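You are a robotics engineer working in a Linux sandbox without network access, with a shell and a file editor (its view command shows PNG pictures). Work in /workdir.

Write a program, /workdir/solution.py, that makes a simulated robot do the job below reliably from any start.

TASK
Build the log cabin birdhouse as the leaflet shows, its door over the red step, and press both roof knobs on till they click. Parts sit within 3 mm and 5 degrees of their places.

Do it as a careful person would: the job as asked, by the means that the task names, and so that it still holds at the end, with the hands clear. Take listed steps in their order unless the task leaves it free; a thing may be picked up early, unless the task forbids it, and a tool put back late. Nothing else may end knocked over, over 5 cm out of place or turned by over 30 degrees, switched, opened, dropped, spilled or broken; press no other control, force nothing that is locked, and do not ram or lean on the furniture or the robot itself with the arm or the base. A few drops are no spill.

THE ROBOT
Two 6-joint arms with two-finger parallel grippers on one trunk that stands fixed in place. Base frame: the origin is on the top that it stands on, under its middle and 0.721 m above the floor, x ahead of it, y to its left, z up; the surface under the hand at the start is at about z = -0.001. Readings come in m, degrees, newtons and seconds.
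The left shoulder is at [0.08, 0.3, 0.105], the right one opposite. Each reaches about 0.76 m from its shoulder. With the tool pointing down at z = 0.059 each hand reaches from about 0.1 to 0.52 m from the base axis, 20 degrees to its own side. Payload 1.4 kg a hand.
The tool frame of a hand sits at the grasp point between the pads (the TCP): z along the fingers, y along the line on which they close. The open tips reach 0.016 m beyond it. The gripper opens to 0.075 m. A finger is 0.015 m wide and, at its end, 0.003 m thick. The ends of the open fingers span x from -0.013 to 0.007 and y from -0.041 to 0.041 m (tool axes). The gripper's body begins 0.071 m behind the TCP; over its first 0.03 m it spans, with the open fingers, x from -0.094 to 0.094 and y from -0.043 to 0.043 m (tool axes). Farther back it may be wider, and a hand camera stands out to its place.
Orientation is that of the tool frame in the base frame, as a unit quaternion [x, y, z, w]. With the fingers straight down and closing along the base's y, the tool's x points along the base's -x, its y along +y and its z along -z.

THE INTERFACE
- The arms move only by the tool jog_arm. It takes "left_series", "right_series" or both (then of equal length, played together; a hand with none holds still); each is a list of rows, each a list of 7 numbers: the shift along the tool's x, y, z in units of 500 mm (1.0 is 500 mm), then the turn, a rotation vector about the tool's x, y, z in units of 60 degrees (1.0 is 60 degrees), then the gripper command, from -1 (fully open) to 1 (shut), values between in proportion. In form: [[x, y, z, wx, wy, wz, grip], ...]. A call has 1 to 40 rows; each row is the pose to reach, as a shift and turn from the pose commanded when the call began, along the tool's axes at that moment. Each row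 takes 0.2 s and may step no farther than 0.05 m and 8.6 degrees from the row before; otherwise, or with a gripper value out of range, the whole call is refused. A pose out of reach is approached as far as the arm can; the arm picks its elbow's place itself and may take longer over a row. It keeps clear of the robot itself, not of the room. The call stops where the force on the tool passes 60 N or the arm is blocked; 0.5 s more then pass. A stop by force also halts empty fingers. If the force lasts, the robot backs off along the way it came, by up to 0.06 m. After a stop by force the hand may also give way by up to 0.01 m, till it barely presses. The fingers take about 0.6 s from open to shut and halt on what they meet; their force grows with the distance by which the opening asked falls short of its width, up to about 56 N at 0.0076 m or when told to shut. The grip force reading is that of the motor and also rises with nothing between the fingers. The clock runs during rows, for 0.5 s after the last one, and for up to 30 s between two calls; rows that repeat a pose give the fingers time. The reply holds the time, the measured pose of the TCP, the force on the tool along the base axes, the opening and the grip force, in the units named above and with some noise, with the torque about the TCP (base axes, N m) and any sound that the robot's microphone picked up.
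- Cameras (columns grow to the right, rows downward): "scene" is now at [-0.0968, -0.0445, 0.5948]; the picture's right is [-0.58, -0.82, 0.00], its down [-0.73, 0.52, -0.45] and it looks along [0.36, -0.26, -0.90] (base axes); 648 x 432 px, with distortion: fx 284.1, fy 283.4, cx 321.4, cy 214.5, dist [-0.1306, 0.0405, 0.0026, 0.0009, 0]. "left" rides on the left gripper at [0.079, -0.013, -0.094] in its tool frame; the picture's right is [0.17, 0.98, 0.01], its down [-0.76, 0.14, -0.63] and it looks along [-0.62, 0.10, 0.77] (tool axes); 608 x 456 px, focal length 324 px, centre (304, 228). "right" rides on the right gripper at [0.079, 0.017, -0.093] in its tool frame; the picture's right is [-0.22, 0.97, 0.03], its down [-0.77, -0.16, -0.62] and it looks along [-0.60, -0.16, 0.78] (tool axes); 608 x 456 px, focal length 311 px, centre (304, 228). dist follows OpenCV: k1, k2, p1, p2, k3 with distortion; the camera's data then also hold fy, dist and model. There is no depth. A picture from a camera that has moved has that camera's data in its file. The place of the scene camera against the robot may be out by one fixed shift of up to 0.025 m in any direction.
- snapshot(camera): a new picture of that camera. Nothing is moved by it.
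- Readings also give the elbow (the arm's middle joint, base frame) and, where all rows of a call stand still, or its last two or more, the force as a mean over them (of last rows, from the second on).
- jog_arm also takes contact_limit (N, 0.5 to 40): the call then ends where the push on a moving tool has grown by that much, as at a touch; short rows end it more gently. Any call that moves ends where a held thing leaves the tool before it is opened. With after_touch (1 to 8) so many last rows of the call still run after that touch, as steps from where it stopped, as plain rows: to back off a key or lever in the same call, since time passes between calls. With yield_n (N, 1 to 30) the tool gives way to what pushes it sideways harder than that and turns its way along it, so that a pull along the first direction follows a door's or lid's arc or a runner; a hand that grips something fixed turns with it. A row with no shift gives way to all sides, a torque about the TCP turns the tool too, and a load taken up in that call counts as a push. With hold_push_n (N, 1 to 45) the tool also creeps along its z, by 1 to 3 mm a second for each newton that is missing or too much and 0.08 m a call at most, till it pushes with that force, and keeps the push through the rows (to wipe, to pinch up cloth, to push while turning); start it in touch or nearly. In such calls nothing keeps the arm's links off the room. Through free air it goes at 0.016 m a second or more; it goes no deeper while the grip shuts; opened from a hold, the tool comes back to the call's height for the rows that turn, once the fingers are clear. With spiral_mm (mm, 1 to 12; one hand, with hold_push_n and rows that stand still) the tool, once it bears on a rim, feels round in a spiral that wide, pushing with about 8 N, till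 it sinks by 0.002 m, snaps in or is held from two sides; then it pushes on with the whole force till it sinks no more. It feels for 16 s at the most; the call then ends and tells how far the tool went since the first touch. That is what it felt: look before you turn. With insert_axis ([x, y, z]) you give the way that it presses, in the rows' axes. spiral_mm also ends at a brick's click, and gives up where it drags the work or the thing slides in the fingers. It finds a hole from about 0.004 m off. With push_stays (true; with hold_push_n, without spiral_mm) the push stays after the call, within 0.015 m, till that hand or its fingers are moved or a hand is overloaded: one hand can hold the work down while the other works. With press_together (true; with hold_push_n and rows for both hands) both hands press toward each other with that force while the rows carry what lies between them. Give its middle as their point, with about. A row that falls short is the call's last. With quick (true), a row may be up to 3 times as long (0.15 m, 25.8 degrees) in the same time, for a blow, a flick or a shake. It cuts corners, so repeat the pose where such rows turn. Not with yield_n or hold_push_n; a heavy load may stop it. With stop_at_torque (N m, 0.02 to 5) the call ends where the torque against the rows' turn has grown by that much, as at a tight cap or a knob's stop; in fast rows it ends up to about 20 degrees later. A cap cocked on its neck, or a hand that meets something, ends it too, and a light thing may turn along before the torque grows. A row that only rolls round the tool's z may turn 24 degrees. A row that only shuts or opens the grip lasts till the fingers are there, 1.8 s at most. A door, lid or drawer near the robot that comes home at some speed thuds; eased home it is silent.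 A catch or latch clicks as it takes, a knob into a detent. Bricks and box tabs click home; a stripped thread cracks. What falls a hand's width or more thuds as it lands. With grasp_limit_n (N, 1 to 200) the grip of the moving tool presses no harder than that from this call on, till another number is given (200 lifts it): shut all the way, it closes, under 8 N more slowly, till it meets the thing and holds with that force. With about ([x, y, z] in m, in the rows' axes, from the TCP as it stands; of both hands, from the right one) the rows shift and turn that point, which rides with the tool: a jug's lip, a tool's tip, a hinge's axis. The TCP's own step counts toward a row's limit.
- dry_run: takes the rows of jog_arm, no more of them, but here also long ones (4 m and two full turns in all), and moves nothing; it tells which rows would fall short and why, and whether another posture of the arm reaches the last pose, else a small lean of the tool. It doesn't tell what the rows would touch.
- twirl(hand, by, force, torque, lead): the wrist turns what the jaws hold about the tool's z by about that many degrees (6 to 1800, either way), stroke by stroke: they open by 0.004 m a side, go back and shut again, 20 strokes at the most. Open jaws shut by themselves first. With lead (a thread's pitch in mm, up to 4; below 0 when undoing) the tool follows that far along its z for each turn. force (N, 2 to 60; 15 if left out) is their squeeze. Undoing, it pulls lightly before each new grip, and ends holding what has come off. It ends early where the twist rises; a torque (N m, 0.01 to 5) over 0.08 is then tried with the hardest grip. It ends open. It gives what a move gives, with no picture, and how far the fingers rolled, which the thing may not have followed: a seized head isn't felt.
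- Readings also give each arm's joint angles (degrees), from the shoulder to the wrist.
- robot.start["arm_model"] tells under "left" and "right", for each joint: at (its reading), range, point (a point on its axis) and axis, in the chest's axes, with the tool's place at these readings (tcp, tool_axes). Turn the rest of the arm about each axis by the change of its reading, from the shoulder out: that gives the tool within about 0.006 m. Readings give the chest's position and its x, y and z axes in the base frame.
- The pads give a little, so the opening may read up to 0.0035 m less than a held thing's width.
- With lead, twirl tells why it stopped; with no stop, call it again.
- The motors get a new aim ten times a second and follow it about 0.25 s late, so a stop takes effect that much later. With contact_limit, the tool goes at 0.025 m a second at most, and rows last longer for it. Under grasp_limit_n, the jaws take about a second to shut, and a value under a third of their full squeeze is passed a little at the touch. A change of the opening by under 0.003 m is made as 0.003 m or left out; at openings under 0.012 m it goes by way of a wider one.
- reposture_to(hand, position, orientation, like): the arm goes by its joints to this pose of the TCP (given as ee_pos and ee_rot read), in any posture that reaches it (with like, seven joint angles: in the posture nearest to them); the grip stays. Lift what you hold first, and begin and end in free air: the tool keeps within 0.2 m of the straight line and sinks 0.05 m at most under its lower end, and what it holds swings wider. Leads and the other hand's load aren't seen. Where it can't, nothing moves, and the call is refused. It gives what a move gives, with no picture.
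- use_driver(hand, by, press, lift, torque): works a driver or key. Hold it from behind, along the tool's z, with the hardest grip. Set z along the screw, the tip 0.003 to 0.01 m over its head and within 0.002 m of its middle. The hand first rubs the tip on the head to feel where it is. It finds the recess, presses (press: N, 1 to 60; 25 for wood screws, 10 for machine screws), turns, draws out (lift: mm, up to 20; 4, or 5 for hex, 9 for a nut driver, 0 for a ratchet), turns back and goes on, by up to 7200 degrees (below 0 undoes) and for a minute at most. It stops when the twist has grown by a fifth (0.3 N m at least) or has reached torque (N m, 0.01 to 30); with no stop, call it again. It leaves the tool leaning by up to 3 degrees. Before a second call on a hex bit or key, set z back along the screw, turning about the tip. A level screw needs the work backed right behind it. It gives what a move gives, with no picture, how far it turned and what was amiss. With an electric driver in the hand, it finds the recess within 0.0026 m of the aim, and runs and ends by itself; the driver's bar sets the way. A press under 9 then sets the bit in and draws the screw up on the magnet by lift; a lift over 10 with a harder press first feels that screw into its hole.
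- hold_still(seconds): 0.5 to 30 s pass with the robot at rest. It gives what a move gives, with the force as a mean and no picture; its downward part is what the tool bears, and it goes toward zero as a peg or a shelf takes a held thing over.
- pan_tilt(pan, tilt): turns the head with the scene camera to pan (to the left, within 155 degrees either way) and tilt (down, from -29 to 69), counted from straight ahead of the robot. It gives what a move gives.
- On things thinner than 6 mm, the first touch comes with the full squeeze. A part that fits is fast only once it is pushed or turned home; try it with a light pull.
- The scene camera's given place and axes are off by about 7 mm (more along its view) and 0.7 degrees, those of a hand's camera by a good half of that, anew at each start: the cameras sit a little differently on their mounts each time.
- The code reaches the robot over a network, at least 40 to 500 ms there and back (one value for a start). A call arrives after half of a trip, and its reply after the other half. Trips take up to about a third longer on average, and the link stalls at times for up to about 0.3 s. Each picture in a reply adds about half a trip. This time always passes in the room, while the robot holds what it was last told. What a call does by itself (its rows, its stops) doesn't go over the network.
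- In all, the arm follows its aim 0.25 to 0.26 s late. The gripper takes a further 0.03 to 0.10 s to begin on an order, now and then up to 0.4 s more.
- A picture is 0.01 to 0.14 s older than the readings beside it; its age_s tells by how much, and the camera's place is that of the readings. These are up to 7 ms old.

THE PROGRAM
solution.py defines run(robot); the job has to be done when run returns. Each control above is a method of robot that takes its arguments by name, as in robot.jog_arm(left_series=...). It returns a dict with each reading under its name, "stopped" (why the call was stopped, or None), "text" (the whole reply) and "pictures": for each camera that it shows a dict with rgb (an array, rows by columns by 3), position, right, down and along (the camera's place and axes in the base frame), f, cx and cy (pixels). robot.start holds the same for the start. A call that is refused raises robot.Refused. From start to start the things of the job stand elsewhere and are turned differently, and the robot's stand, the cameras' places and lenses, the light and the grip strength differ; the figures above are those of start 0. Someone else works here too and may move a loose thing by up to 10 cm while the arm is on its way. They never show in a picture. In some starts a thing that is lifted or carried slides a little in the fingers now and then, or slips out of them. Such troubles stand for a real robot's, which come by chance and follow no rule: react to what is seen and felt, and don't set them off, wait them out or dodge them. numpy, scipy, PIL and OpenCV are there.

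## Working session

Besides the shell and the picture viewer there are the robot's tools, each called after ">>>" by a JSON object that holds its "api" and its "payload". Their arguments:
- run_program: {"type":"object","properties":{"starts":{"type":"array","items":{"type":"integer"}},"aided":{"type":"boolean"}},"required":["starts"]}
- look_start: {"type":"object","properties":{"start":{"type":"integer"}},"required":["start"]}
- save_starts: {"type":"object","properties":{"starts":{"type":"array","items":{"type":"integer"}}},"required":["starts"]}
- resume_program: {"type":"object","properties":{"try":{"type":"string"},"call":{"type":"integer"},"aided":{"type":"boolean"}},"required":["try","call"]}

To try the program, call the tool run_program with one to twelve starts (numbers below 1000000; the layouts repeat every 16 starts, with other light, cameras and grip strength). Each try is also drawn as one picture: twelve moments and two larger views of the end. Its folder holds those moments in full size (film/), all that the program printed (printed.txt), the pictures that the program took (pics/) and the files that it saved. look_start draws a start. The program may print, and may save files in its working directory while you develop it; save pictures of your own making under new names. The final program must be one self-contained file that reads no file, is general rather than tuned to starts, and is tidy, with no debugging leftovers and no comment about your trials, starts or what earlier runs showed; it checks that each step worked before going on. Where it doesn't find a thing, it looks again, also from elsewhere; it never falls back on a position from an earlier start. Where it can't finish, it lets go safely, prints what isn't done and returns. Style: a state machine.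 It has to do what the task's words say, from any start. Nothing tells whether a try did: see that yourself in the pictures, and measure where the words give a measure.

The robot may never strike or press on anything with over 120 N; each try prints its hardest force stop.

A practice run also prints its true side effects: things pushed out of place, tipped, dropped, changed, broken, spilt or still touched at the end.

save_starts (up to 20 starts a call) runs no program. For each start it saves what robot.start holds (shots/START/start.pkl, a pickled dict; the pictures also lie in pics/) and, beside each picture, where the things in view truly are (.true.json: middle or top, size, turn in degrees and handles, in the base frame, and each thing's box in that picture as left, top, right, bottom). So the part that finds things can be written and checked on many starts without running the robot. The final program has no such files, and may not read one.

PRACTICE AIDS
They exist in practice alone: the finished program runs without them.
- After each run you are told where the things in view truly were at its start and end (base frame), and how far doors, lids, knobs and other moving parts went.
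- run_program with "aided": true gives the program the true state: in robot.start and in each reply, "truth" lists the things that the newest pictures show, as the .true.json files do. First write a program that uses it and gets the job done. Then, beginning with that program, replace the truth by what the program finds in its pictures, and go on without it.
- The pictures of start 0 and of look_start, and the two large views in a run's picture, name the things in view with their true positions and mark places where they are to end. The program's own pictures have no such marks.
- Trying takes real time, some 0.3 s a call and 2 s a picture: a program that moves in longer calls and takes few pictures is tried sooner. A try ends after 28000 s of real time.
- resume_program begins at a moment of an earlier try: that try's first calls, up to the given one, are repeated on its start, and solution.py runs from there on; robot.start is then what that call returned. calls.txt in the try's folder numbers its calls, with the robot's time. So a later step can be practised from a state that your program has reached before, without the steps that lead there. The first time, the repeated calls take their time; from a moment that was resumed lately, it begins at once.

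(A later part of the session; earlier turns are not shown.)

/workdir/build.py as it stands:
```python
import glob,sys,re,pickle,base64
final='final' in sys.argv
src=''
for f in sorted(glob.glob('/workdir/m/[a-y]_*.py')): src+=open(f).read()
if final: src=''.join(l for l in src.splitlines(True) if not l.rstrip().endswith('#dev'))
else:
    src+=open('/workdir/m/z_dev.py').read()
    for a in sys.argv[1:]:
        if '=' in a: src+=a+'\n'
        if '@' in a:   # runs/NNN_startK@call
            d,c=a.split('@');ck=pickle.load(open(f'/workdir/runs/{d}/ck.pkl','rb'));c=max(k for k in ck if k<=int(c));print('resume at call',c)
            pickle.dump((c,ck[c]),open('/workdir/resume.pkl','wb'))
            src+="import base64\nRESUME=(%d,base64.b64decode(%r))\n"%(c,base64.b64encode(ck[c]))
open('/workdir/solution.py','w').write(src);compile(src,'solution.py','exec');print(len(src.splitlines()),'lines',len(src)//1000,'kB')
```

```bash
cd /workdir && cat m/b_shapes.py m/f_find.py; cat t8.py t9.py
```

```text
# ----------------------------------------------------------------------------------- shapes

RING = 24


def circle(radius, count=RING):
    angles = (np.arange(count) + 0.5) * 2 * np.pi / count
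    return radius * np.c_[np.cos(angles), np.sin(angles)]


def placed(section, axis, level):
    """The corners of a flat figure, set at that level along an axis."""
    return np.insert(np.array(section, float), axis, level, axis=1)


def closed(corners):
    return np.vstack([corners, corners[:1]])


class Shape:
    """Edges and convex solids of a rigid thing: given in millimetres, kept in metres."""

    def __init__(self):
        self.points, self.directions = np.zeros((0, 3)), np.zeros((0, 3))
        self.rings, self.ring_axes = np.zeros((0, RING, 3)), np.zeros((0, 3))
        self.hulls, self.planes = [], []
        self.clouds = {}

    def edge(self, corners, step=3.0):
        corners = np.array(corners, float)
        legs = np.diff(corners, axis=0)
        ends = np.cumsum(norm(legs))
        count = max(1, round(ends[-1] / step))
        way = (np.arange(count) + 0.5) * ends[-1] / count
        leg = np.searchsorted(ends, way)
        along = legs[leg] / norm(legs[leg])[:, None]
        self.points = np.vstack([self.points, (corners[leg + 1] - along * (ends[leg] - way)[:, None]) * MM])
        self.directions = np.vstack([self.directions, along])

    def solid(self, corners):
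        hull = ConvexHull(np.array(corners, float) * MM)
        planes = hull.equations[np.unique(hull.equations.round(5), axis=0, return_index=True)[1]]
        self.hulls.append(hull)
        self.planes.append(planes + [0, 0, 0, 0.25 * MM])

    def block(self, low, high):
        self.solid(list(itertools.product(*zip(low, high))))

    def prism(self, section, axis, low, high, step=3.0):
        """A solid with sharp edges."""
        faces = placed(section, axis, low), placed(section, axis, high)
        self.solid(np.vstack(faces))
        for pair in zip(*faces):
            self.edge(pair, step)
        for face in faces:
            for pair in zip(face, closed(face)[1:]):
                self.edge(pair, step)

    def rod(self, section, axis, low, high, step=3.5):
        """A round solid, whose outline depends on the point of view."""
        self.solid(np.vstack([placed(section, axis, low), placed(section, axis, high)]))
        count = max(1, round((high - low) / step))
        levels = low + (np.arange(count) + 0.5) * (high - low) / count
        self.rings = np.vstack([self.rings, [placed(section, axis, level) * MM for level in levels]])
        self.ring_axes = np.vstack([self.ring_axes, np.tile(np.eye(3)[axis], (count, 1))])

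    def include(self, other, pose):
        self.points = np.vstack([self.points, transform(pose, other.points)])
        self.directions = np.vstack([self.directions, other.directions @ pose[:3, :3].T])
        self.rings = np.vstack([self.rings, transform(pose, other.rings)])
        self.ring_axes = np.vstack([self.ring_axes, other.ring_axes @ pose[:3, :3].T])
        for hull in other.hulls:
            self.solid(transform(pose, hull.points) / MM)

    def edges(self, eye):
        """Points and directions of the edges and outlines as seen from the eye."""
        rays, axes = self.rings - eye, self.ring_axes[:, None]
        rays -= axes * (rays * axes).sum(2, keepdims=True)
        middle = rays.mean(1, keepdims=True)
        angles = np.arctan2((rays * np.cross(axes, middle)).sum(2), (rays * middle).sum(2))
        rows = np.arange(len(rays))
        outlines = [self.rings[rows, angles.argmin(1)], self.rings[rows, angles.argmax(1)]]
        return np.vstack([self.points, *outlines]), np.vstack([self.directions, self.ring_axes, self.ring_axes])

    def hides(self, points, eye):
        hidden = np.zeros(len(points), bool)
        for planes in self.planes:
            at_point, at_eye = points @ planes[:, :3].T + planes[:, 3], planes[:, :3] @ eye + planes[:, 3]
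            open_ = np.flatnonzero(~((at_point > 0) & (at_eye > 0)).any(1) & ~hidden)
            at_point = at_point[open_]
            crossing = at_point / (at_point - at_eye + 1e-12)
            hidden[open_] = np.where(at_point > 0, crossing, 0).max(1) < np.where(at_eye > 0, crossing, 1).min(1)
        return hidden

    def cloud(self, spacing):
        """Points all over the surface, about so far apart."""
        if spacing not in self.clouds:
            points = []
            for hull in self.hulls:
                for a, b, c in hull.points[hull.simplices]:
                    n, m = (int(norm(v) / spacing * 1.5) + 2 for v in (b - a, c - a))
                    u, v = np.meshgrid(np.linspace(0, 1, n), np.linspace(0, 1, m))
                    inside = u + v <= 1 + 1e-9
                    points += [a + np.outer(u[inside], b - a) + np.outer(v[inside], c - a),
                               np.linspace(b, c, max(n, m))]
            points = np.vstack(points)
            self.clouds[spacing] = points[np.unique((points / spacing).round(), axis=0, return_index=True)[1]]
        return self.clouds[spacing]


def log_shape(half, notch, bottom=-10.0, r=10.7, side=9.85, top=9.7, flat=4.9, gap=10.5):
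    """Origin in the middle, x along the log; the notches face up and down."""
    shape = Shape()
    full = np.clip(circle(r), [-side, max(bottom, -top)], [side, top])
    thin = np.clip(full, [-side, -flat], [side, flat])
    width = np.sqrt(r ** 2 - flat ** 2)
    cuts = [-half, -notch - gap, -notch + gap, notch - gap, notch + gap, half]
    for i in range(5):
        shape.rod(thin if i % 2 else full, X, cuts[i], cuts[i + 1])
    for x in (-half, half):
        shape.edge(closed(placed(full, X, x)), 2)
    for up in (1, -1) if bottom < -flat else (1,):
        arch = np.vstack([(width, flat), full[full[:, 1] > flat], (-width, flat)]) * [1, up]
        for x in cuts[1:5]:
            shape.edge(placed(arch, X, x), 2)
            shape.edge(placed(arch[[0, -1]], X, x), 2)
        for start, y in itertools.product((1, 3), (-width, width)):
            shape.edge([(cuts[start], y, up * flat), (cuts[start + 1], y, up * flat)], 3.5)
    return shape


def floor_shape(px=94.6, py=79.6, pz=15.2, sx=39.6, sy=111.5, sz=10.8, lx=58, lz=15.5, half=71.8, notch=45, z0=2.8, **log):
    """Origin on the table under the plate's middle; the red step lies toward -y."""
    shape = Shape()
    shape.prism([(-px, -py), (px, -py), (px, py), (-px, py)], Z, z0, pz, 4.5)
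    shape.prism([(-sx, -sy), (sx, -sy), (sx, -py), (-sx, -py)], Z, z0, sz, 4.5)
    for x in (-lx, lx):
        shape.include(log_shape(half, notch, pz - lz, **log), shift(x * MM, 0, lz * MM) @ turn(Z, 90))
    return shape


def gable_shape(hx=84.9, t=9.9, h0=13.7, ax=9, h1=63, pr=3.1, ph=96, tip=1.8, cone=3, nd=4.9):
    """Origin in the middle of the underside, x along the gable."""
    shape = Shape()
    wall = [(hx, h0), (ax, h1), (-ax, h1), (-hx, h0)]
    feet = [(-hx, -68.5), (-47.5, 47.5), (68.5, hx)]
    shape.solid(np.vstack([placed(wall + [(-hx, nd), (hx, nd)], Y, y) for y in (-t, t)]))
    for left, right in feet:
        shape.block((left, -t, 0), (right, t, nd + 1))
    underside = [corner for a, b in feet for corner in ((a, nd), (a, 0), (b, 0), (b, nd))][1:-1]
    faces = [placed(wall + underside, Y, y) for y in (-t, t)]
    for pair in zip(*faces):
        shape.edge(pair, 2.5)
    for face in faces:
        for pair in zip(face, closed(face)[1:]):
            shape.edge(pair, 3.5)
    shape.rod(circle(pr), Z, h1, ph - cone, 2)
    shape.rod(circle((pr + tip) / 2), Z, ph - cone, ph, 3)
    return shape


def door_shape(dr=14, dz=31, t=9.9):
    """The rim of the door on both faces of a gable."""
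    shape = Shape()
    for y in (-t, t):
        shape.edge(closed(placed(circle(dr) + [0, dz], Y, y)), 3)
    return shape


def roof_shape(bl=74, bw=9.1, bh=22, hx=45, hr=4.15, pl=74.5, iz=14.9, uz=21.2, ey=99, ez=72.6, fy=97.4, fz=79):
    """Origin in the middle of the ridge's top, x along the ridge."""
    shape = Shape()
    shape.prism([(-bw, -bh), (bw, -bh), (bw, 0), (-bw, 0)], X, -bl, bl, 2.5)
    for side in (-1, 1):
        shape.prism([(side * bw, -iz), (side * ey, -ez), (side * fy, -fz), (side * bw, -uz)], X, -pl, pl, 6)
        shape.edge(closed(placed(circle(hr) + [side * hx, 0], Z, 0)), 1.2)
    return shape


def knob_shape(r=9.1, h=20, r2=4.1, h2=13):
    """Origin in the middle of the underside, where the hole is."""
    shape = Shape()
    shape.rod(circle(r), Z, 0, h2, 1.5)
    shape.solid(np.vstack([placed(circle(r), Z, h2), placed(circle(r2), Z, h)]))
    for radius, z in ((r, 0), (r, h2), (r2, h)):
        shape.edge(closed(placed(circle(radius), Z, z)), 2)
    return shape


FINGER_SECTIONS = [(15.8, -5.2, 5.1, 2.5), (9.6, -12, 7.1, 2.5), (-13.4, -28.4, 7, 6.5), (-43.4, -47.8, 10.3, 15.7)]


def finger_shape(sections=FINGER_SECTIONS):
    """One finger in the tool's axes, with its pad on y = 0; sections are z, x from, x to, thickness."""
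    shape = Shape()
    rims = [np.array([(back, 0, z), (front, 0, z), (front, thick, z), (back, 0.6 * thick, z)])
            for z, back, front, thick in sections]
    shape.edge(rims[0][:3], 2)
    for near, far in zip(rims, rims[1:]):
        shape.solid(np.vstack([near, far]))
        for pair in zip(near[:3], far[:3]):
            shape.edge(pair, 2)
    shape.solid([(x, y, z) for z, back in ((-43, -48), (-60, -90), (-71, -90))
                 for x in (back, 10) for y in (0, 17 if z > -50 else 26)])
    return shape


def hand_shape(opening, finger):
    """Both fingers at that opening (m) and the gripper's body."""
    shape = Shape()
    for side in (-1, 1):
        shape.include(finger, shift(y=side * opening / 2) @ np.diag([1, side, 1, 1]))
    shape.block((-90, -45, -85), (6, 45, -66))
    shape.block((-78, -34, -200), (-10, 34, -85))
    return shape


def peg_shape():
    """The end of a gable's peg that stands out of the ridge, in the gable's frame."""
    shape = Shape()
    shape.rod(circle(3.1), Z, 85, 93, 0.8)
    shape.rod(circle(2.5), Z, 93, 96, 1.5)
    shape.edge(closed(placed(circle(1.8), Z, 96)), 1.5)
    return shape


def leaflet_shape():
    """Origin under the middle of the lower edge, which runs along y; the sheet leans toward -x."""
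    shape = Shape()
    corners = np.array([(0, 210, 2), (0, -210, 2), (-153, -210, 254), (-153, 210, 254)])
    shape.solid(np.vstack([corners, corners - [3, 0, 1]]))
    shape.edge(closed(corners), 8)
    return shape


def camera_shape():
    """A hand camera on its bracket, in the tool's axes."""
    shape = Shape()
    shape.block((60, -38, -118), (96, 38, -76))
    shape.block((-10, -20, -125), (60, 20, -95))
    return shape


FINGER = finger_shape()
WIDE_FINGER = finger_shape([(z + 2 * (z > 10), back - 2, front + 2, thick + 3)
                            for z, back, front, thick in FINGER_SECTIONS])


# ------------------------------------------------------------------------ finding loose things

TILE = 0.16


class Template:
    """What a thing looks like at a pose (camera frame); it scores copies of itself moved a little."""

    def __init__(self, picture, kind, pose):
        self.picture, self.kind = picture, kind
        outline = Outline(picture, kind.shape, pose, whole=True)
        points, normals = transform(pose, outline.points), outline.normals
        few = np.linspace(0, len(outline) - 1, 48).astype(int)
        self.edges, self.normals = points[few].astype(np.float32), normals[few]
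        self.inside = transform(pose, kind.painted).astype(np.float32)
        if kind.plain:
            depth, back = pose[2, 3], inverse(pose)
            aside = np.c_[normals, np.zeros(len(normals))] * max(0.0035, 2.2 * depth / picture.focal)
            around = np.vstack([points + aside, points - aside])
            free = ~kind.shape.hides(transform(back, 2 * around), back[:3, 3])
            x, y = np.vstack([outline.points] * 2)[free, :2].T
            sectors = np.round(np.arctan2(y / np.abs(y).max(), x / np.abs(x).max()) / np.pi * 3.999).astype(int) % 8
            groups = [around[free][sectors == sector] for sector in np.unique(sectors)]
            self.around = np.array([group[np.linspace(0, len(group) - 1, 5).astype(int)] for group in groups], np.float32)

    def edge_scores(self, moves, slack):
        return self.picture.edge_score(self.picture.project(self.edges + moves[:, None]), self.normals, slack).mean(1)

    def contrasts(self, moves):
        """From 0 to 1: how well the thing is of one colour that differs from all sides of it."""
        picture = self.picture
        inside, around = (picture.project(points + moves[:, None]) for points in (self.inside, self.around.reshape(-1, 3)))
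        shown = picture.contains(inside) + 1e-6
        shown /= shown.sum(1, keepdims=True)
        tones = sample(picture.tones, inside)
        colour = (tones * shown[..., None]).sum(1, keepdims=True)
        uneven = (norm(tones - colour) ** 2 * shown).sum(1, keepdims=True)
        apart = norm(sample(picture.tones, around) - colour) ** 2
        sides = np.where(picture.contains(around), apart / (apart + 0.08 ** 2 + 4 * uneven), 0.4)
        sides = sides.reshape(len(moves), -1, 5).mean(2)
        return (sides.mean(1) + sides.min(1)) / 2


def propose(view, kind, ground, centre, reach, most):
    """World poses, best first, at which a thing that lies flat near the centre would match the picture."""
    picture, back = view.picture, inverse(view.camera.pose())
    radius = norm(kind.shape.points[:, :2]).max()
    step = np.clip(radius / 17, 0.002, 0.008)
    steps = np.arange(-TILE / 2, TILE / 2, step)
    offsets = np.array([(x, y, 0) for x in steps for y in steps], np.float32)
    moves = offsets @ back[:3, :3].T.astype(np.float32)
    yaws = np.arange(0, kind.period, np.degrees(0.9 * step / radius)) if kind.period else [0]
    tiles = np.arange(-np.ceil(reach / TILE), np.ceil(reach / TILE) + 1) * TILE
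    found = []
    for x, y in itertools.product(centre[0] + tiles, centre[1] + tiles):
        middle = shift(x, y, ground + kind.rest)
        places = middle[:3, 3] + offsets
        shown = np.flatnonzero(picture.contains(picture.project(transform(back, places))) & in_reach(places, kind)
                               & (norm(places[:, :2] - centre[:2]) < reach))
        slack = max(1, round(0.55 * step * picture.focal / norm((back @ middle)[:3, 3])))
        for yaw in yaws if len(shown) else ():
            pose = back @ middle @ turn(Z, yaw)
            spots = transform(pose, kind.painted).astype(np.float32)
            paint = picture.painted(picture.project(spots + moves[shown, None]), kind.paint).mean(1)
            likely, paint = shown[paint > 0.6], paint[paint > 0.6]
            if len(likely) == 0:
                continue
            origin = moves[likely[norm(moves[likely] - moves[likely].mean(0)).argmin()]]
            template = Template(picture, kind, shift(*origin) @ pose)
            scores = template.edge_scores(moves[likely] - origin, slack) + 0.2 * (paint - 1)
            best = np.argsort(-scores)[:120]
            likely, scores = likely[best], scores[best]
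            if kind.plain:
                scores = (scores + template.contrasts(moves[likely] - origin)) / 2
            found += [(scores[i], *places[likely[i]], yaw) for i in np.argsort(-scores)[:12] if scores[i] > 0.4]
    proposals = []
    for _, *position, yaw in sorted(found, reverse=True)[:1500]:
        pose = shift(*position) @ turn(Z, yaw)
        if len(proposals) < most and not any(alike(pose, other, kind) for other in proposals):
            proposals.append(pose)
    return proposals


def in_reach(places, kind):
    """Which places are worth searching: those that the arms can get at or run into."""
    right, left = (norm(places[..., :2] - SHOULDER[side][:2]) for side in ("right", "left"))
    return right < 0.33 if kind is LEAFLET else (right < 0.66) | (left < 0.5)


def alike(a, b, kind):
    """Whether two poses of a thing are so near that only one can be true."""
    along, across = np.abs((inverse(a) @ b)[:2, 3])
    turned = (heading(a) - heading(b) + kind.period / 2) % kind.period - kind.period / 2 if kind.period else 0
    return across < 0.012 and along < max(0.012, 0.4 * kind.shape.points[:, 0].max()) and abs(turned) < 12
# offline plan feasibility over all layouts
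__name__='x';exec(open('h6.py').read())
KB={0:[(266,93),(22,83)],1:[(306,-95),(379,-109)],2:[(296,156),(248,122)],3:[(295,116),(276,-92)],4:[(95,-155),(395,-81)],5:[(102,125),(295,176)],6:[(224,195),(20,129)],8:[(179,145),(-76,-72)],9:[(145,-9),(252,96)],11:[(271,151),(136,105)],13:[(197,-28),(386,71)],14:[(221,171),(-26,121)]}
LF={0:(-126,-256,-3),1:(-155,-255,-23),4:(-90,-264,-30),8:(-115,-337,7),14:(-38,-310,16),5:(-50,-281,12)}
for s in map(int,sys.argv[1:]):
    class R: start=pickle.load(open(f'shots/{s}/start.pkl','rb'))
    B=Builder(R);b=B.bench;b.ground=0;tr,_=truth(s);t0=time.time()
    b.things+=[Thing(b.belief,k,T,spread(1,1)) for k,T,_ in tr if k is not KNOB]+[Thing(b.belief,KNOB,shift(x*MM,y*MM,.003),spread(1,1)) for x,y in KB.get(s%16,[])]
    if s%16 in LF: x,y,h=LF[s%16];b.things.append(Thing(b.belief,LEAFLET,shift(x*MM,y*MM)@turn(Z,h),spread(1,1)))
    row=[]
    for sl in B.slots:
        parts=b.loose(sl.kind)
        for _ in range(3):
            p=best_plan(b,parts,B.target(),B.spots) if parts else None
            if p is None: break
            B.spots.append(p.part.pose()@shift(z=-sl.kind.rest))
            if p.spot is None: break
            row.append(p.arm.side[0].upper()+'%.1f>'%p.cost);p.part.attach(WORLD,p.spot,spread(1,1))
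        row.append(sl.kind.name[0]+('NONE' if p is None else '%.1f'%p.cost+('p%.0f'%(180-lean(p.grasp)))*(sl.kind not in LOGS)))
        sl.part=p.part if p else (parts[0] if parts else Thing(b.belief,sl.kind,np.eye(4),spread(1,1)));sl.part.attach(b.house,sl.nominal,SEATED)
    print(s,'%.0fs'%(time.time()-t0),*row,flush=True)
# offline plan feasibility over all layouts
__name__='x';exec(open('h6.py').read())
KB={0:[(266,93),(22,83)],1:[(306,-95),(379,-109)],2:[(296,156),(248,122)],3:[(295,116),(276,-92)],4:[(95,-155),(395,-81)],5:[(102,125),(295,176)],6:[(224,195),(20,129)],8:[(179,145),(-76,-72)],9:[(145,-9),(252,96)],11:[(271,151),(136,105)],13:[(197,-28),(386,71)],14:[(221,171),(-26,121)]}
LF={0:(-126,-256,-3),1:(-155,-255,-23),4:(-90,-264,-30),8:(-115,-337,7),14:(-38,-310,16),5:(-50,-281,12)}
for s in map(int,sys.argv[1:]):
    class R: start=pickle.load(open(f'shots/{s}/start.pkl','rb'))
    B=Builder(R);b=B.bench;b.ground=0;tr,_=truth(s);t0=time.time()
    b.things+=[Thing(b.belief,k,T,spread(1,1)) for k,T,_ in tr if k is not KNOB]+[Thing(b.belief,KNOB,shift(x*MM,y*MM,.003),spread(1,1)) for x,y in KB.get(s%16,[])]
    if s%16 in LF: x,y,h=LF[s%16];b.things.append(Thing(b.belief,LEAFLET,shift(x*MM,y*MM)@turn(Z,h),spread(1,1)))
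    row=[]
    for sl in B.slots:
        parts=b.loose(sl.kind)
        for _ in range(3):
            p=best_plan(b,parts,B.target(),B.spots) if parts else None
            if p is None and parts:
                rel=b.relief();op=fitting_grasps(b.right,sl.kind,B.target(),rel);print(sl.name,'options',len(op),B.target()[:3,3])
                for pt in parts:
                    for arm in b.arms:
                        pl=ways_up(arm,pt,pt.pose(),list(grasps(sl.kind,arm)),b.relief(pt));print('  ',arm.side,pt.position(),len(pl),sorted({round(float(np.degrees(to_twist(turn(X,180)@q.grasp)[4]))) for q in pl}))
                for sp in B.spots:
                    pl=sp@shift(z=sl.kind.rest)
                    if sp[1,3]>-.25:print('   spot',sp[:3,3],'%.3f'%rel.gap(transform(pl,sl.kind.shape.cloud(.005)),.004),len(ways_up(b.right,pt,pl,op,rel)),[sorted({round(float(np.degrees(to_twist(turn(X,180)@g)[4]))) for _,g in fitting_grasps(a,sl.kind,pl,rel)}) for a in b.arms[1:]])
                break
            if p is None: break
            B.spots.append(p.part.pose()@shift(z=-sl.kind.rest))
            if p.spot is None: break
            row.append(p.arm.side[0].upper()+'%.1f>'%p.cost);p.part.attach(WORLD,p.spot,spread(1,1))
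        row.append(sl.kind.name[0]+('NONE' if p is None else '%.1f'%p.cost+('p%.0f'%(180-lean(p.grasp)))*(sl.kind not in LOGS)))
        sl.part=p.part if p else (parts[0] if parts else Thing(b.belief,sl.kind,np.eye(4),spread(1,1)));sl.part.attach(b.house,sl.nominal,SEATED)
    print(s,'%.0fs'%(time.time()-t0),*row,flush=True)
```

```bash
cd /workdir && cat m/c_vision.py dv.py mont.py
```

```text
# ----------------------------------------------------------------------------------- vision

CONTRAST = np.array([[1 / 3, 1.5, 0], [1 / 3, -1.5, 1], [1 / 3, 0, -1]], np.float32)
BINS = 12
PAINTS = {
    "red": lambda r, g, b: r - g > 0.95,
    "blue": lambda r, g, b: b - r > 0.15,
    "white": lambda r, g, b: (np.abs(r - b) < 0.38) & (np.abs(r - g) < 0.25) & (g > 4.6),
    "wood": lambda r, g, b: (r - b > 0.2) & (r - g < 1.05),
    "ruddy": lambda r, g, b: (r - g > 0.33) & (r - g < 1.1),
}


def camera_pose(data):
    u, _, vt = np.linalg.svd(np.array([data["right"], data["down"], data["along"]]).T)
    return frame(u @ vt, data["position"])


def sample(image, pixels):
    pixels = pixels.astype(np.float32)
    return cv2.remap(image, pixels[..., 0], pixels[..., 1], cv2.INTER_LINEAR, borderMode=cv2.BORDER_REPLICATE)


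class Picture:
    """A picture without distortion, with the means to measure edges in it."""

    def __init__(self, data):
        self.rgb, self.focal = data["rgb"], data["f"]
        self.centre = np.array([data["cx"], data["cy"]]) - 0.5
        self.blind = np.zeros(self.rgb.shape[:2], bool)
        if np.any(data.get("dist", 0)):
            self.straighten(data)
        self.blind = np.pad(self.blind[4:-4, 4:-4], 4, constant_values=True)
        self.size = np.array(self.blind.shape[::-1])
        self.smooth = cv2.GaussianBlur(self.rgb.astype(np.float32), (0, 0), 0.7)
        self.tones = np.log(self.smooth + 25) @ CONTRAST
        self.maps = {}

    def straighten(self, data):
        lens = np.array([[self.focal, 0, self.centre[0]], [0, data["fy"], self.centre[1]], [0, 0, 1]])
        size = (1.4 * np.array(self.rgb.shape[1::-1])).astype(int)
        self.focal, self.centre = 1.25 * self.focal, size / 2
        plain = np.array([[self.focal, 0, self.centre[0]], [0, self.focal, self.centre[1]], [0, 0, 1]])
        maps = cv2.initUndistortRectifyMap(lens, np.array(data["dist"], float), None, plain,
                                           tuple(size), cv2.CV_32FC1)
        self.blind = cv2.remap(np.ones(self.rgb.shape[:2], np.uint8), *maps, cv2.INTER_NEAREST) == 0
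        self.rgb = cv2.remap(self.rgb, *maps, cv2.INTER_CUBIC, borderMode=cv2.BORDER_REPLICATE)

    def cover(self, corners):
        """Marks the picture of a convex solid (corners in the camera's frame) as showing nothing."""
        pixels = self.project(corners[corners[:, 2] > 0.02])
        if len(pixels) > 2:
            hull = cv2.convexHull(pixels.round().astype(np.int32))
            self.blind = cv2.fillConvexPoly(self.blind.astype(np.uint8), hull, 1) > 0

    def cells(self, pixels):
        """Flat indices of pixels; those outside fall on the picture's blind border."""
        column, row = (np.clip(pixels[..., i] + 0.5, 0, self.size[i] - 1).astype(np.int32) for i in (0, 1))
        return row * self.size[0] + column

    def contains(self, pixels):
        return ~self.blind.take(self.cells(pixels))

    def painted(self, pixels, paint):
        """For each pixel: 1 if it has that sort of colour, 0 if not, 0.4 if it shows nothing."""
        if paint not in self.maps:
            self.maps[paint] = PAINTS[paint](*np.moveaxis(np.log(self.smooth + 10), 2, 0))
        cells = self.cells(pixels)
        return np.where(self.blind.take(cells), 0.4, self.maps[paint].take(cells))

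    def project(self, points):
        return points[..., :2] * (self.focal / np.maximum(points[..., 2:], 1e-3)) + self.centre

    def edges_across(self, pixels, normals, reach):
        """Offsets (px) and strengths of the four clearest edges along each normal."""
        steps = np.arange(-reach - 2, reach + 2.1, 0.5)
        line = pixels[:, None] + steps[:, None] * normals[:, None]
        along = (normals[:, ::-1] * [1, -1])[:, None]
        profile = sum(sample(self.smooth, line + k * along) for k in (-1.5, 0, 1.5)) / 3
        slope = (profile[:, 3:] - profile[:, :-3]) / (profile.mean(1, keepdims=True) + 25)
        strength = norm(slope @ CONTRAST) / 1.5
        before, peak, after = strength[:, :-2], strength[:, 1:-1], strength[:, 2:]
        offsets = steps[2:-3] + 0.25 + 0.25 * (before - after) / np.minimum(before - 2 * peak + after, -1e-9)
        peak = np.where((peak > before) & (peak >= after), peak, 0)
        best = np.argsort(-peak, 1)[:, :4]
        return np.take_along_axis(offsets, best, 1).clip(-99, 99), np.take_along_axis(peak, best, 1)

    def edge_score(self, pixels, normals, slack):
        """For each pixel: how clear an edge with that normal lies within slack pixels (0 to 1)."""
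        if slack not in self.maps:
            self.maps[slack] = self.edge_maps(slack)
        direction = np.round(np.arctan2(normals[..., 1], normals[..., 0]) / np.pi * BINS).astype(int) % BINS
        cells = self.cells(pixels)
        return np.where(self.blind.take(cells), 0.3, self.maps[slack].take(direction * self.blind.size + cells))

    def edge_maps(self, slack):
        channels = cv2.GaussianBlur(self.tones, (0, 0), 0.5)
        gx, gy = (cv2.Sobel(channels, cv2.CV_32F, *order) / 8 for order in ((1, 0), (0, 1)))
        a, b = (gx * gx - gy * gy).sum(2), 2 * (gx * gy).sum(2)
        direction, power = np.arctan2(b, a) / 2, np.hypot(a, b)
        clarity = power / (power + 0.02 ** 2 + (1.2 * cv2.blur(np.sqrt(power), (9, 9))) ** 2)
        maps = []
        for k in range(BINS):
            layer = clarity * np.square(np.square(np.square(np.cos(direction - np.float32(k * np.pi / BINS)))))
            maps.append(cv2.blur(cv2.dilate(layer, np.ones((2 * slack + 1,) * 2)), (slack + 1 | 1,) * 2))
        return np.array(maps)


class Outline:
    """The edge points of a shape that a camera can see; poses are relative to the camera."""

    def __init__(self, picture, shape, pose, screens=(), whole=False):
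        self.picture = picture
        points, directions = shape.edges(inverse(pose)[:3, 3])
        seen = transform(pose, points)
        keep = np.flatnonzero(~shape.hides(points, inverse(pose)[:3, 3]))
        total = len(keep)
        keep = keep[(seen[keep, 2] > 0.02) & (whole or picture.contains(picture.project(seen[keep])))]
        for screen, screen_pose in screens:
            back = inverse(screen_pose)
            keep = keep[~screen.hides(transform(back, seen[keep]), back[:3, 3])]
        self.share, pixels = len(keep) / max(total, 1), picture.project(seen[keep])
        along = picture.project(seen[keep] + 1e-4 * directions[keep] @ pose[:3, :3].T) - pixels
        broadside = norm(along) * seen[keep, 2] / picture.focal > 0.25e-4
        self.index, self.pixels, along = keep[broadside], pixels[broadside], along[broadside]
        self.points = points[self.index]
        self.normals = along[:, ::-1] * [-1, 1] / norm(along)[:, None]

    def __len__(self):
        return len(self.points)

    def jacobian(self, pose):
        """How far each point moves along its normal (px) for a twist of the pose."""
        seen = transform(pose, self.points)
        pull = np.c_[self.normals, -(self.normals * seen[:, :2]).sum(1) / seen[:, 2]]
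        pull = pull * self.picture.focal / seen[:, 2:] @ pose[:3, :3]
        return np.c_[pull, np.cross(self.points, pull)]


class Fit:
    """Moves a shape from a first pose onto the edges in a picture, held by a prior.

    Leaves the pose, the information matrix and gradient of the picture alone, and three marks from
    0 to 1: score for all edges, match for the worst side in view, merit for the worst side of all.
    """

    STAGES = ((9, 4.0), (6, 2.2), (4, 1.3), (3, 0.8))
    FEWEST_POINTS = 12

    def __init__(self, picture, shape, pose, prior_pose, covariance, screens=(), reach=9):
        self.pose, self.count = pose, 0
        self.score = self.match = self.merit = 0.0
        prior, back = np.linalg.inv(covariance), inverse(prior_pose)
        for stage_reach, blur in self.STAGES:
            if stage_reach > max(reach, 4):
                continue
            self.outline = outline = Outline(picture, shape, self.pose, screens)
            if len(outline) < self.FEWEST_POINTS:
                return
            offsets, strengths = picture.edges_across(outline.pixels, outline.normals, stage_reach)
            clarity = strengths ** 2 / (strengths ** 2 + 0.03 ** 2)
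            for _ in range(5):
                moved = picture.project(transform(self.pose, outline.points)) - outline.pixels
                errors = offsets - (moved * outline.normals).sum(1, keepdims=True)
                shares = clarity * np.exp(-errors ** 2 / (2 * blur ** 2))
                total = shares.sum(1)
                self.errors, self.weights = (shares * errors).sum(1) / (total + 1e-9), total / (total + 0.15)
                jacobian = outline.jacobian(self.pose)
                weighted = jacobian.T * self.weights / (2 * blur) ** 2
                self.information, gradient = weighted @ jacobian, weighted @ self.errors
                step = np.linalg.solve(self.information + prior, gradient - prior @ to_twist(back @ self.pose))
                self.pose, self.gradient = self.pose @ from_twist(step), gradient - self.information @ step
        self.score, self.count = self.weights.mean(), len(outline)
        bearing = jacobian[:, :2] ** 2 / (norm(jacobian[:, :2])[:, None] ** 2 + 1e-9)
        beyond = (2 * outline.points > shape.points.min(0) + shape.points.max(0))[:, :2]
        sides = np.hstack([bearing * beyond, bearing * ~beyond])
        found, wanted = shares.max(1) @ sides, sides.sum(0)
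        self.merit = (found / (wanted + 2)).min()
        self.match = ((found + 2) / (wanted + 3)).min()


def locate(picture, shape, pose, covariance, screens=()):
    """The best fit of a shape among the poses that the covariance allows."""
    outline = Outline(picture, shape, pose, screens)
    starts, reach = [pose], 4
    if len(outline) >= Fit.FEWEST_POINTS:
        few = slice(None, None, 1 + len(outline) // 160)
        points, pixels, normals = outline.points[few], outline.pixels[few], outline.normals[few]
        root = np.linalg.cholesky(covariance)
        moves = np.array([picture.project(transform(pose @ from_twist(0.01 * column), points)) - pixels
                          for column in root.T]).reshape(6, -1) / 0.01
        modes, sizes, _ = np.linalg.svd(moves / np.sqrt(len(points)), full_matrices=False)
        reach = 4 * sizes[0]
        if sizes[0] > 1.5:
            pitch = 2
            while np.prod(2 * (2.8 * sizes // pitch) + 1) > 20000:
                pitch += 1
            axes = [np.arange(-n, n + 1) * pitch / size for n, size in zip(2.8 * sizes // pitch, sizes)]
            grid = np.stack(np.meshgrid(*axes), -1).reshape(-1, 6)
            grid = grid[norm(grid) < 3.6]
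            tried = (grid @ modes.T @ moves).astype(np.float32).reshape(len(grid), -1, 2) + pixels
            scores = picture.edge_score(tried, normals, pitch // 2).mean(1) - 0.003 * norm(grid) ** 2
            starts, reach = [], 2 * pitch + 2
            while len(starts) < 2 + pitch and scores.max() > 0:
                best = grid[scores.argmax()]
                starts.append(pose @ from_twist(root @ modes @ best))
                scores[norm((grid - best) * sizes) < 1.8 * pitch] = 0
    fits = [Fit(picture, shape, start, pose, covariance, screens, reach) for start in starts or [pose]]
    prior = np.linalg.inv(covariance)

    def worth(fit):
        away = to_twist(inverse(pose) @ fit.pose)
        return (2 * fit.score + fit.match) / 3 - 0.004 * away @ prior @ away

    return max(fits, key=worth)
# dev helpers
import pickle,glob,time,json,os,sys
from mont import *
for f in sorted(glob.glob('/workdir/m/[a-h]_*.py')): exec(compile(open(f).read(),f,'exec'))
np.set_printoptions(precision=2,suppress=True,linewidth=170)
U=np.r_[[1000]*3,[57.2958]*3]
def draw(pic,items,scale=2,screens=(),gamma=1):
    im=cv2.resize(np.ascontiguousarray(pic.rgb[:,:,::-1]),None,fx=scale,fy=scale,interpolation=cv2.INTER_CUBIC)
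    if gamma!=1: im=(255*(im/255.)**gamma).astype(np.uint8)
    for k,(sh,T) in enumerate(items):
        o=Outline(pic,sh,T,[it for j,it in enumerate(items) if j!=k]+list(screens))
        for p in (o.pixels+.5)*scale-.5: cv2.circle(im,(int(p[0]*16),int(p[1]*16)),12,[(0,255,0),(255,255,0),(255,0,255)][k%3],-1,cv2.LINE_AA,4)
    return im
def crop(im,pic,sh,T,scale=2,m=15):
    p=(pic.project(transform(T,sh.points))*scale);lo=np.maximum(p.min(0)-m,0).astype(int);hi=(p.max(0)+m).astype(int)
    return im[lo[1]:hi[1],lo[0]:hi[0]]
def rpose(r,h='right'): return frame(Rotation.from_quat(r[h+'_ee_rot']).as_matrix(),r[h+'_ee_pos'])
def shape_fit(mk,G,free,views,iters=4,reach=4,damp=0.3,gain=1.3):
    """views: dicts pic,T,cov,screens"""
    for it in range(iters):
        sh=mk(**G);shs=[]
        for p in free:
            for e in(0.004,-0.004):
                s=mk(**{**G,p:G[p]+e})
                if len(s.points)==len(sh.points) and len(s.rings)==len(sh.rings): break
            shs.append((s,e))
        A=np.eye(len(free))*damp;b=np.zeros(len(free));sc=[]
        for v in views:
            f=Fit(v['pic'],sh,v['T'],v.get('T0',v['T']),v['cov'],v.get('screens',()),reach);v['T']=f.pose;v['fit']=f
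            if not f.count: continue
            o=f.outline;e=inverse(f.pose)[:3,3];P=sh.edges(e)[0][o.index];J=o.jacobian(f.pose)
            K=np.array([((s.edges(e)[0][o.index]-P)*J[:,:3]).sum(1)/h for s,h in shs]).T;K[np.abs(K)>20]=0;W=f.weights
            Hi=np.linalg.inv((J.T*W)@J+2.56*np.linalg.inv(v['cov']));K=K-J@Hi@((J.T*W)@K)
            A+=(K.T*W)@K;b+=(K.T*W)@f.errors;sc.append(f.score)
        d=np.clip(np.linalg.solve(A,b)*gain,-1,1)
        for p,x in zip(free,d):G[p]=round(float(G[p]+x),2)
    print(round(np.mean(sc),3),{k:G[k] for k in free},'sd',np.sqrt(np.diag(np.linalg.inv(A))))
    return G
def defaults(f):
    import inspect
    return {k:p.default for k,p in inspect.signature(f).parameters.items() if p.default is not inspect._empty}
def cov(mm,deg): return np.diag(spread(np.array(mm),np.array(deg))**2)
import cv2,numpy as np
def mont(ims,name,cols=2,scale=1,labels=None):
    out=[]
    for i,im in enumerate(ims):
        im=np.ascontiguousarray(im)
        if scale!=1: im=cv2.resize(im,None,fx=scale,fy=scale,interpolation=cv2.INTER_CUBIC if scale>1 else cv2.INTER_AREA)
        im=im.copy()
        if labels is not None: cv2.putText(im,str(labels[i]),(5,18),0,0.55,(0,255,255),2)
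        out.append(im)
    h=max(i.shape[0] for i in out);w=max(i.shape[1] for i in out)
    out=[np.pad(i,((0,h-i.shape[0]),(0,w-i.shape[1]),(0,0))) for i in out]
    while len(out)%cols: out.append(out[0]*0)
    cv2.imwrite(name,np.vstack([np.hstack(out[i:i+cols]) for i in range(0,len(out),cols)]))
```

```bash
cd /workdir && python build.py && (export OMP_NUM_THREADS=1 OPENBLAS_NUM_THREADS=1; nohup python t9.py 5 13 8 > v/t9.txt 2>&1 &)
```

```text
1969 lines 94 kB
```

>>> {"api": "run_program", "payload": {"starts": [0]}}

```text
start 0: the program ran to its end; ended at 982 s after 523 calls; force stops 0; side effects: none; picture: runs/011_start0/film.png
truly, at the start (base frame, m): birdhouse floor middle [0.267, -0.264, 0.012], turned 87.0 degrees; long log middle [0.204, -0.695, 0.014], turned 171.0 degrees; long log middle [0.213, -0.651, 0.014], turned -2.0 degrees; short log middle [0.364, -0.127, 0.014], turned -9.0 degrees; short log middle [0.377, -0.072, 0.014], turned -2.0 degrees; long log middle [0.222, -0.61, 0.014], turned -6.0 degrees; long log middle [0.216, -0.547, 0.014], turned -9.0 degrees; short log middle [0.377, -0.031, 0.014], turned -7.0 degrees; short log middle [0.381, 0.031, 0.014], turned -9.0 degrees; long log middle [0.235, -0.505, 0.014], turned 176.0 degrees; long log middle [0.217, -0.459, 0.014], turned -11.0 degrees; short log middle [0.399, 0.067, 0.014], turned 167.0 degrees; short log middle [0.396, 0.114, 0.014], turned -7.0 degrees; door gable middle [0.261, -0.028, 0.053], turned -98.0 degrees; plain gable middle [0.185, -0.024, 0.053], turned -102.0 degrees; birdhouse roof middle [0.036, -0.574, 0.044], turned -99.0 degrees
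truly, at the end (base frame, m): birdhouse floor middle [0.267, -0.263, 0.012], turned 87.0 degrees; long log middle [0.209, -0.258, 0.064], turned 86.0 degrees; short log middle [0.256, -0.204, 0.034], turned -3.0 degrees; short log middle [0.249, -0.319, 0.034], turned -3.0 degrees; long log middle [0.208, -0.259, 0.044], turned 87.0 degrees; short log middle [0.25, -0.319, 0.054], turned -3.0 degrees; short log middle [0.257, -0.203, 0.054], turned -4.0 degrees; long log middle [0.207, -0.259, 0.025], turned -93.0 degrees; short log middle [0.251, -0.318, 0.074], turned -4.0 degrees; short log middle [0.259, -0.203, 0.074], turned -4.0 degrees; plain gable middle [0.211, -0.257, 0.122], turned -93.0 degrees; birdhouse roof middle [0.256, -0.26, 0.12], turned -94.0 degrees; roof knob middle [0.301, -0.264, 0.17], turned -143.0 degrees; roof knob middle [0.211, -0.257, 0.17], turned -47.0 degrees; roof tray middle [0.135, -0.566, 0.005], turned 87.0 degrees
placed 17 pictures 109 real 1421 cpu 136 sim 982.2
```

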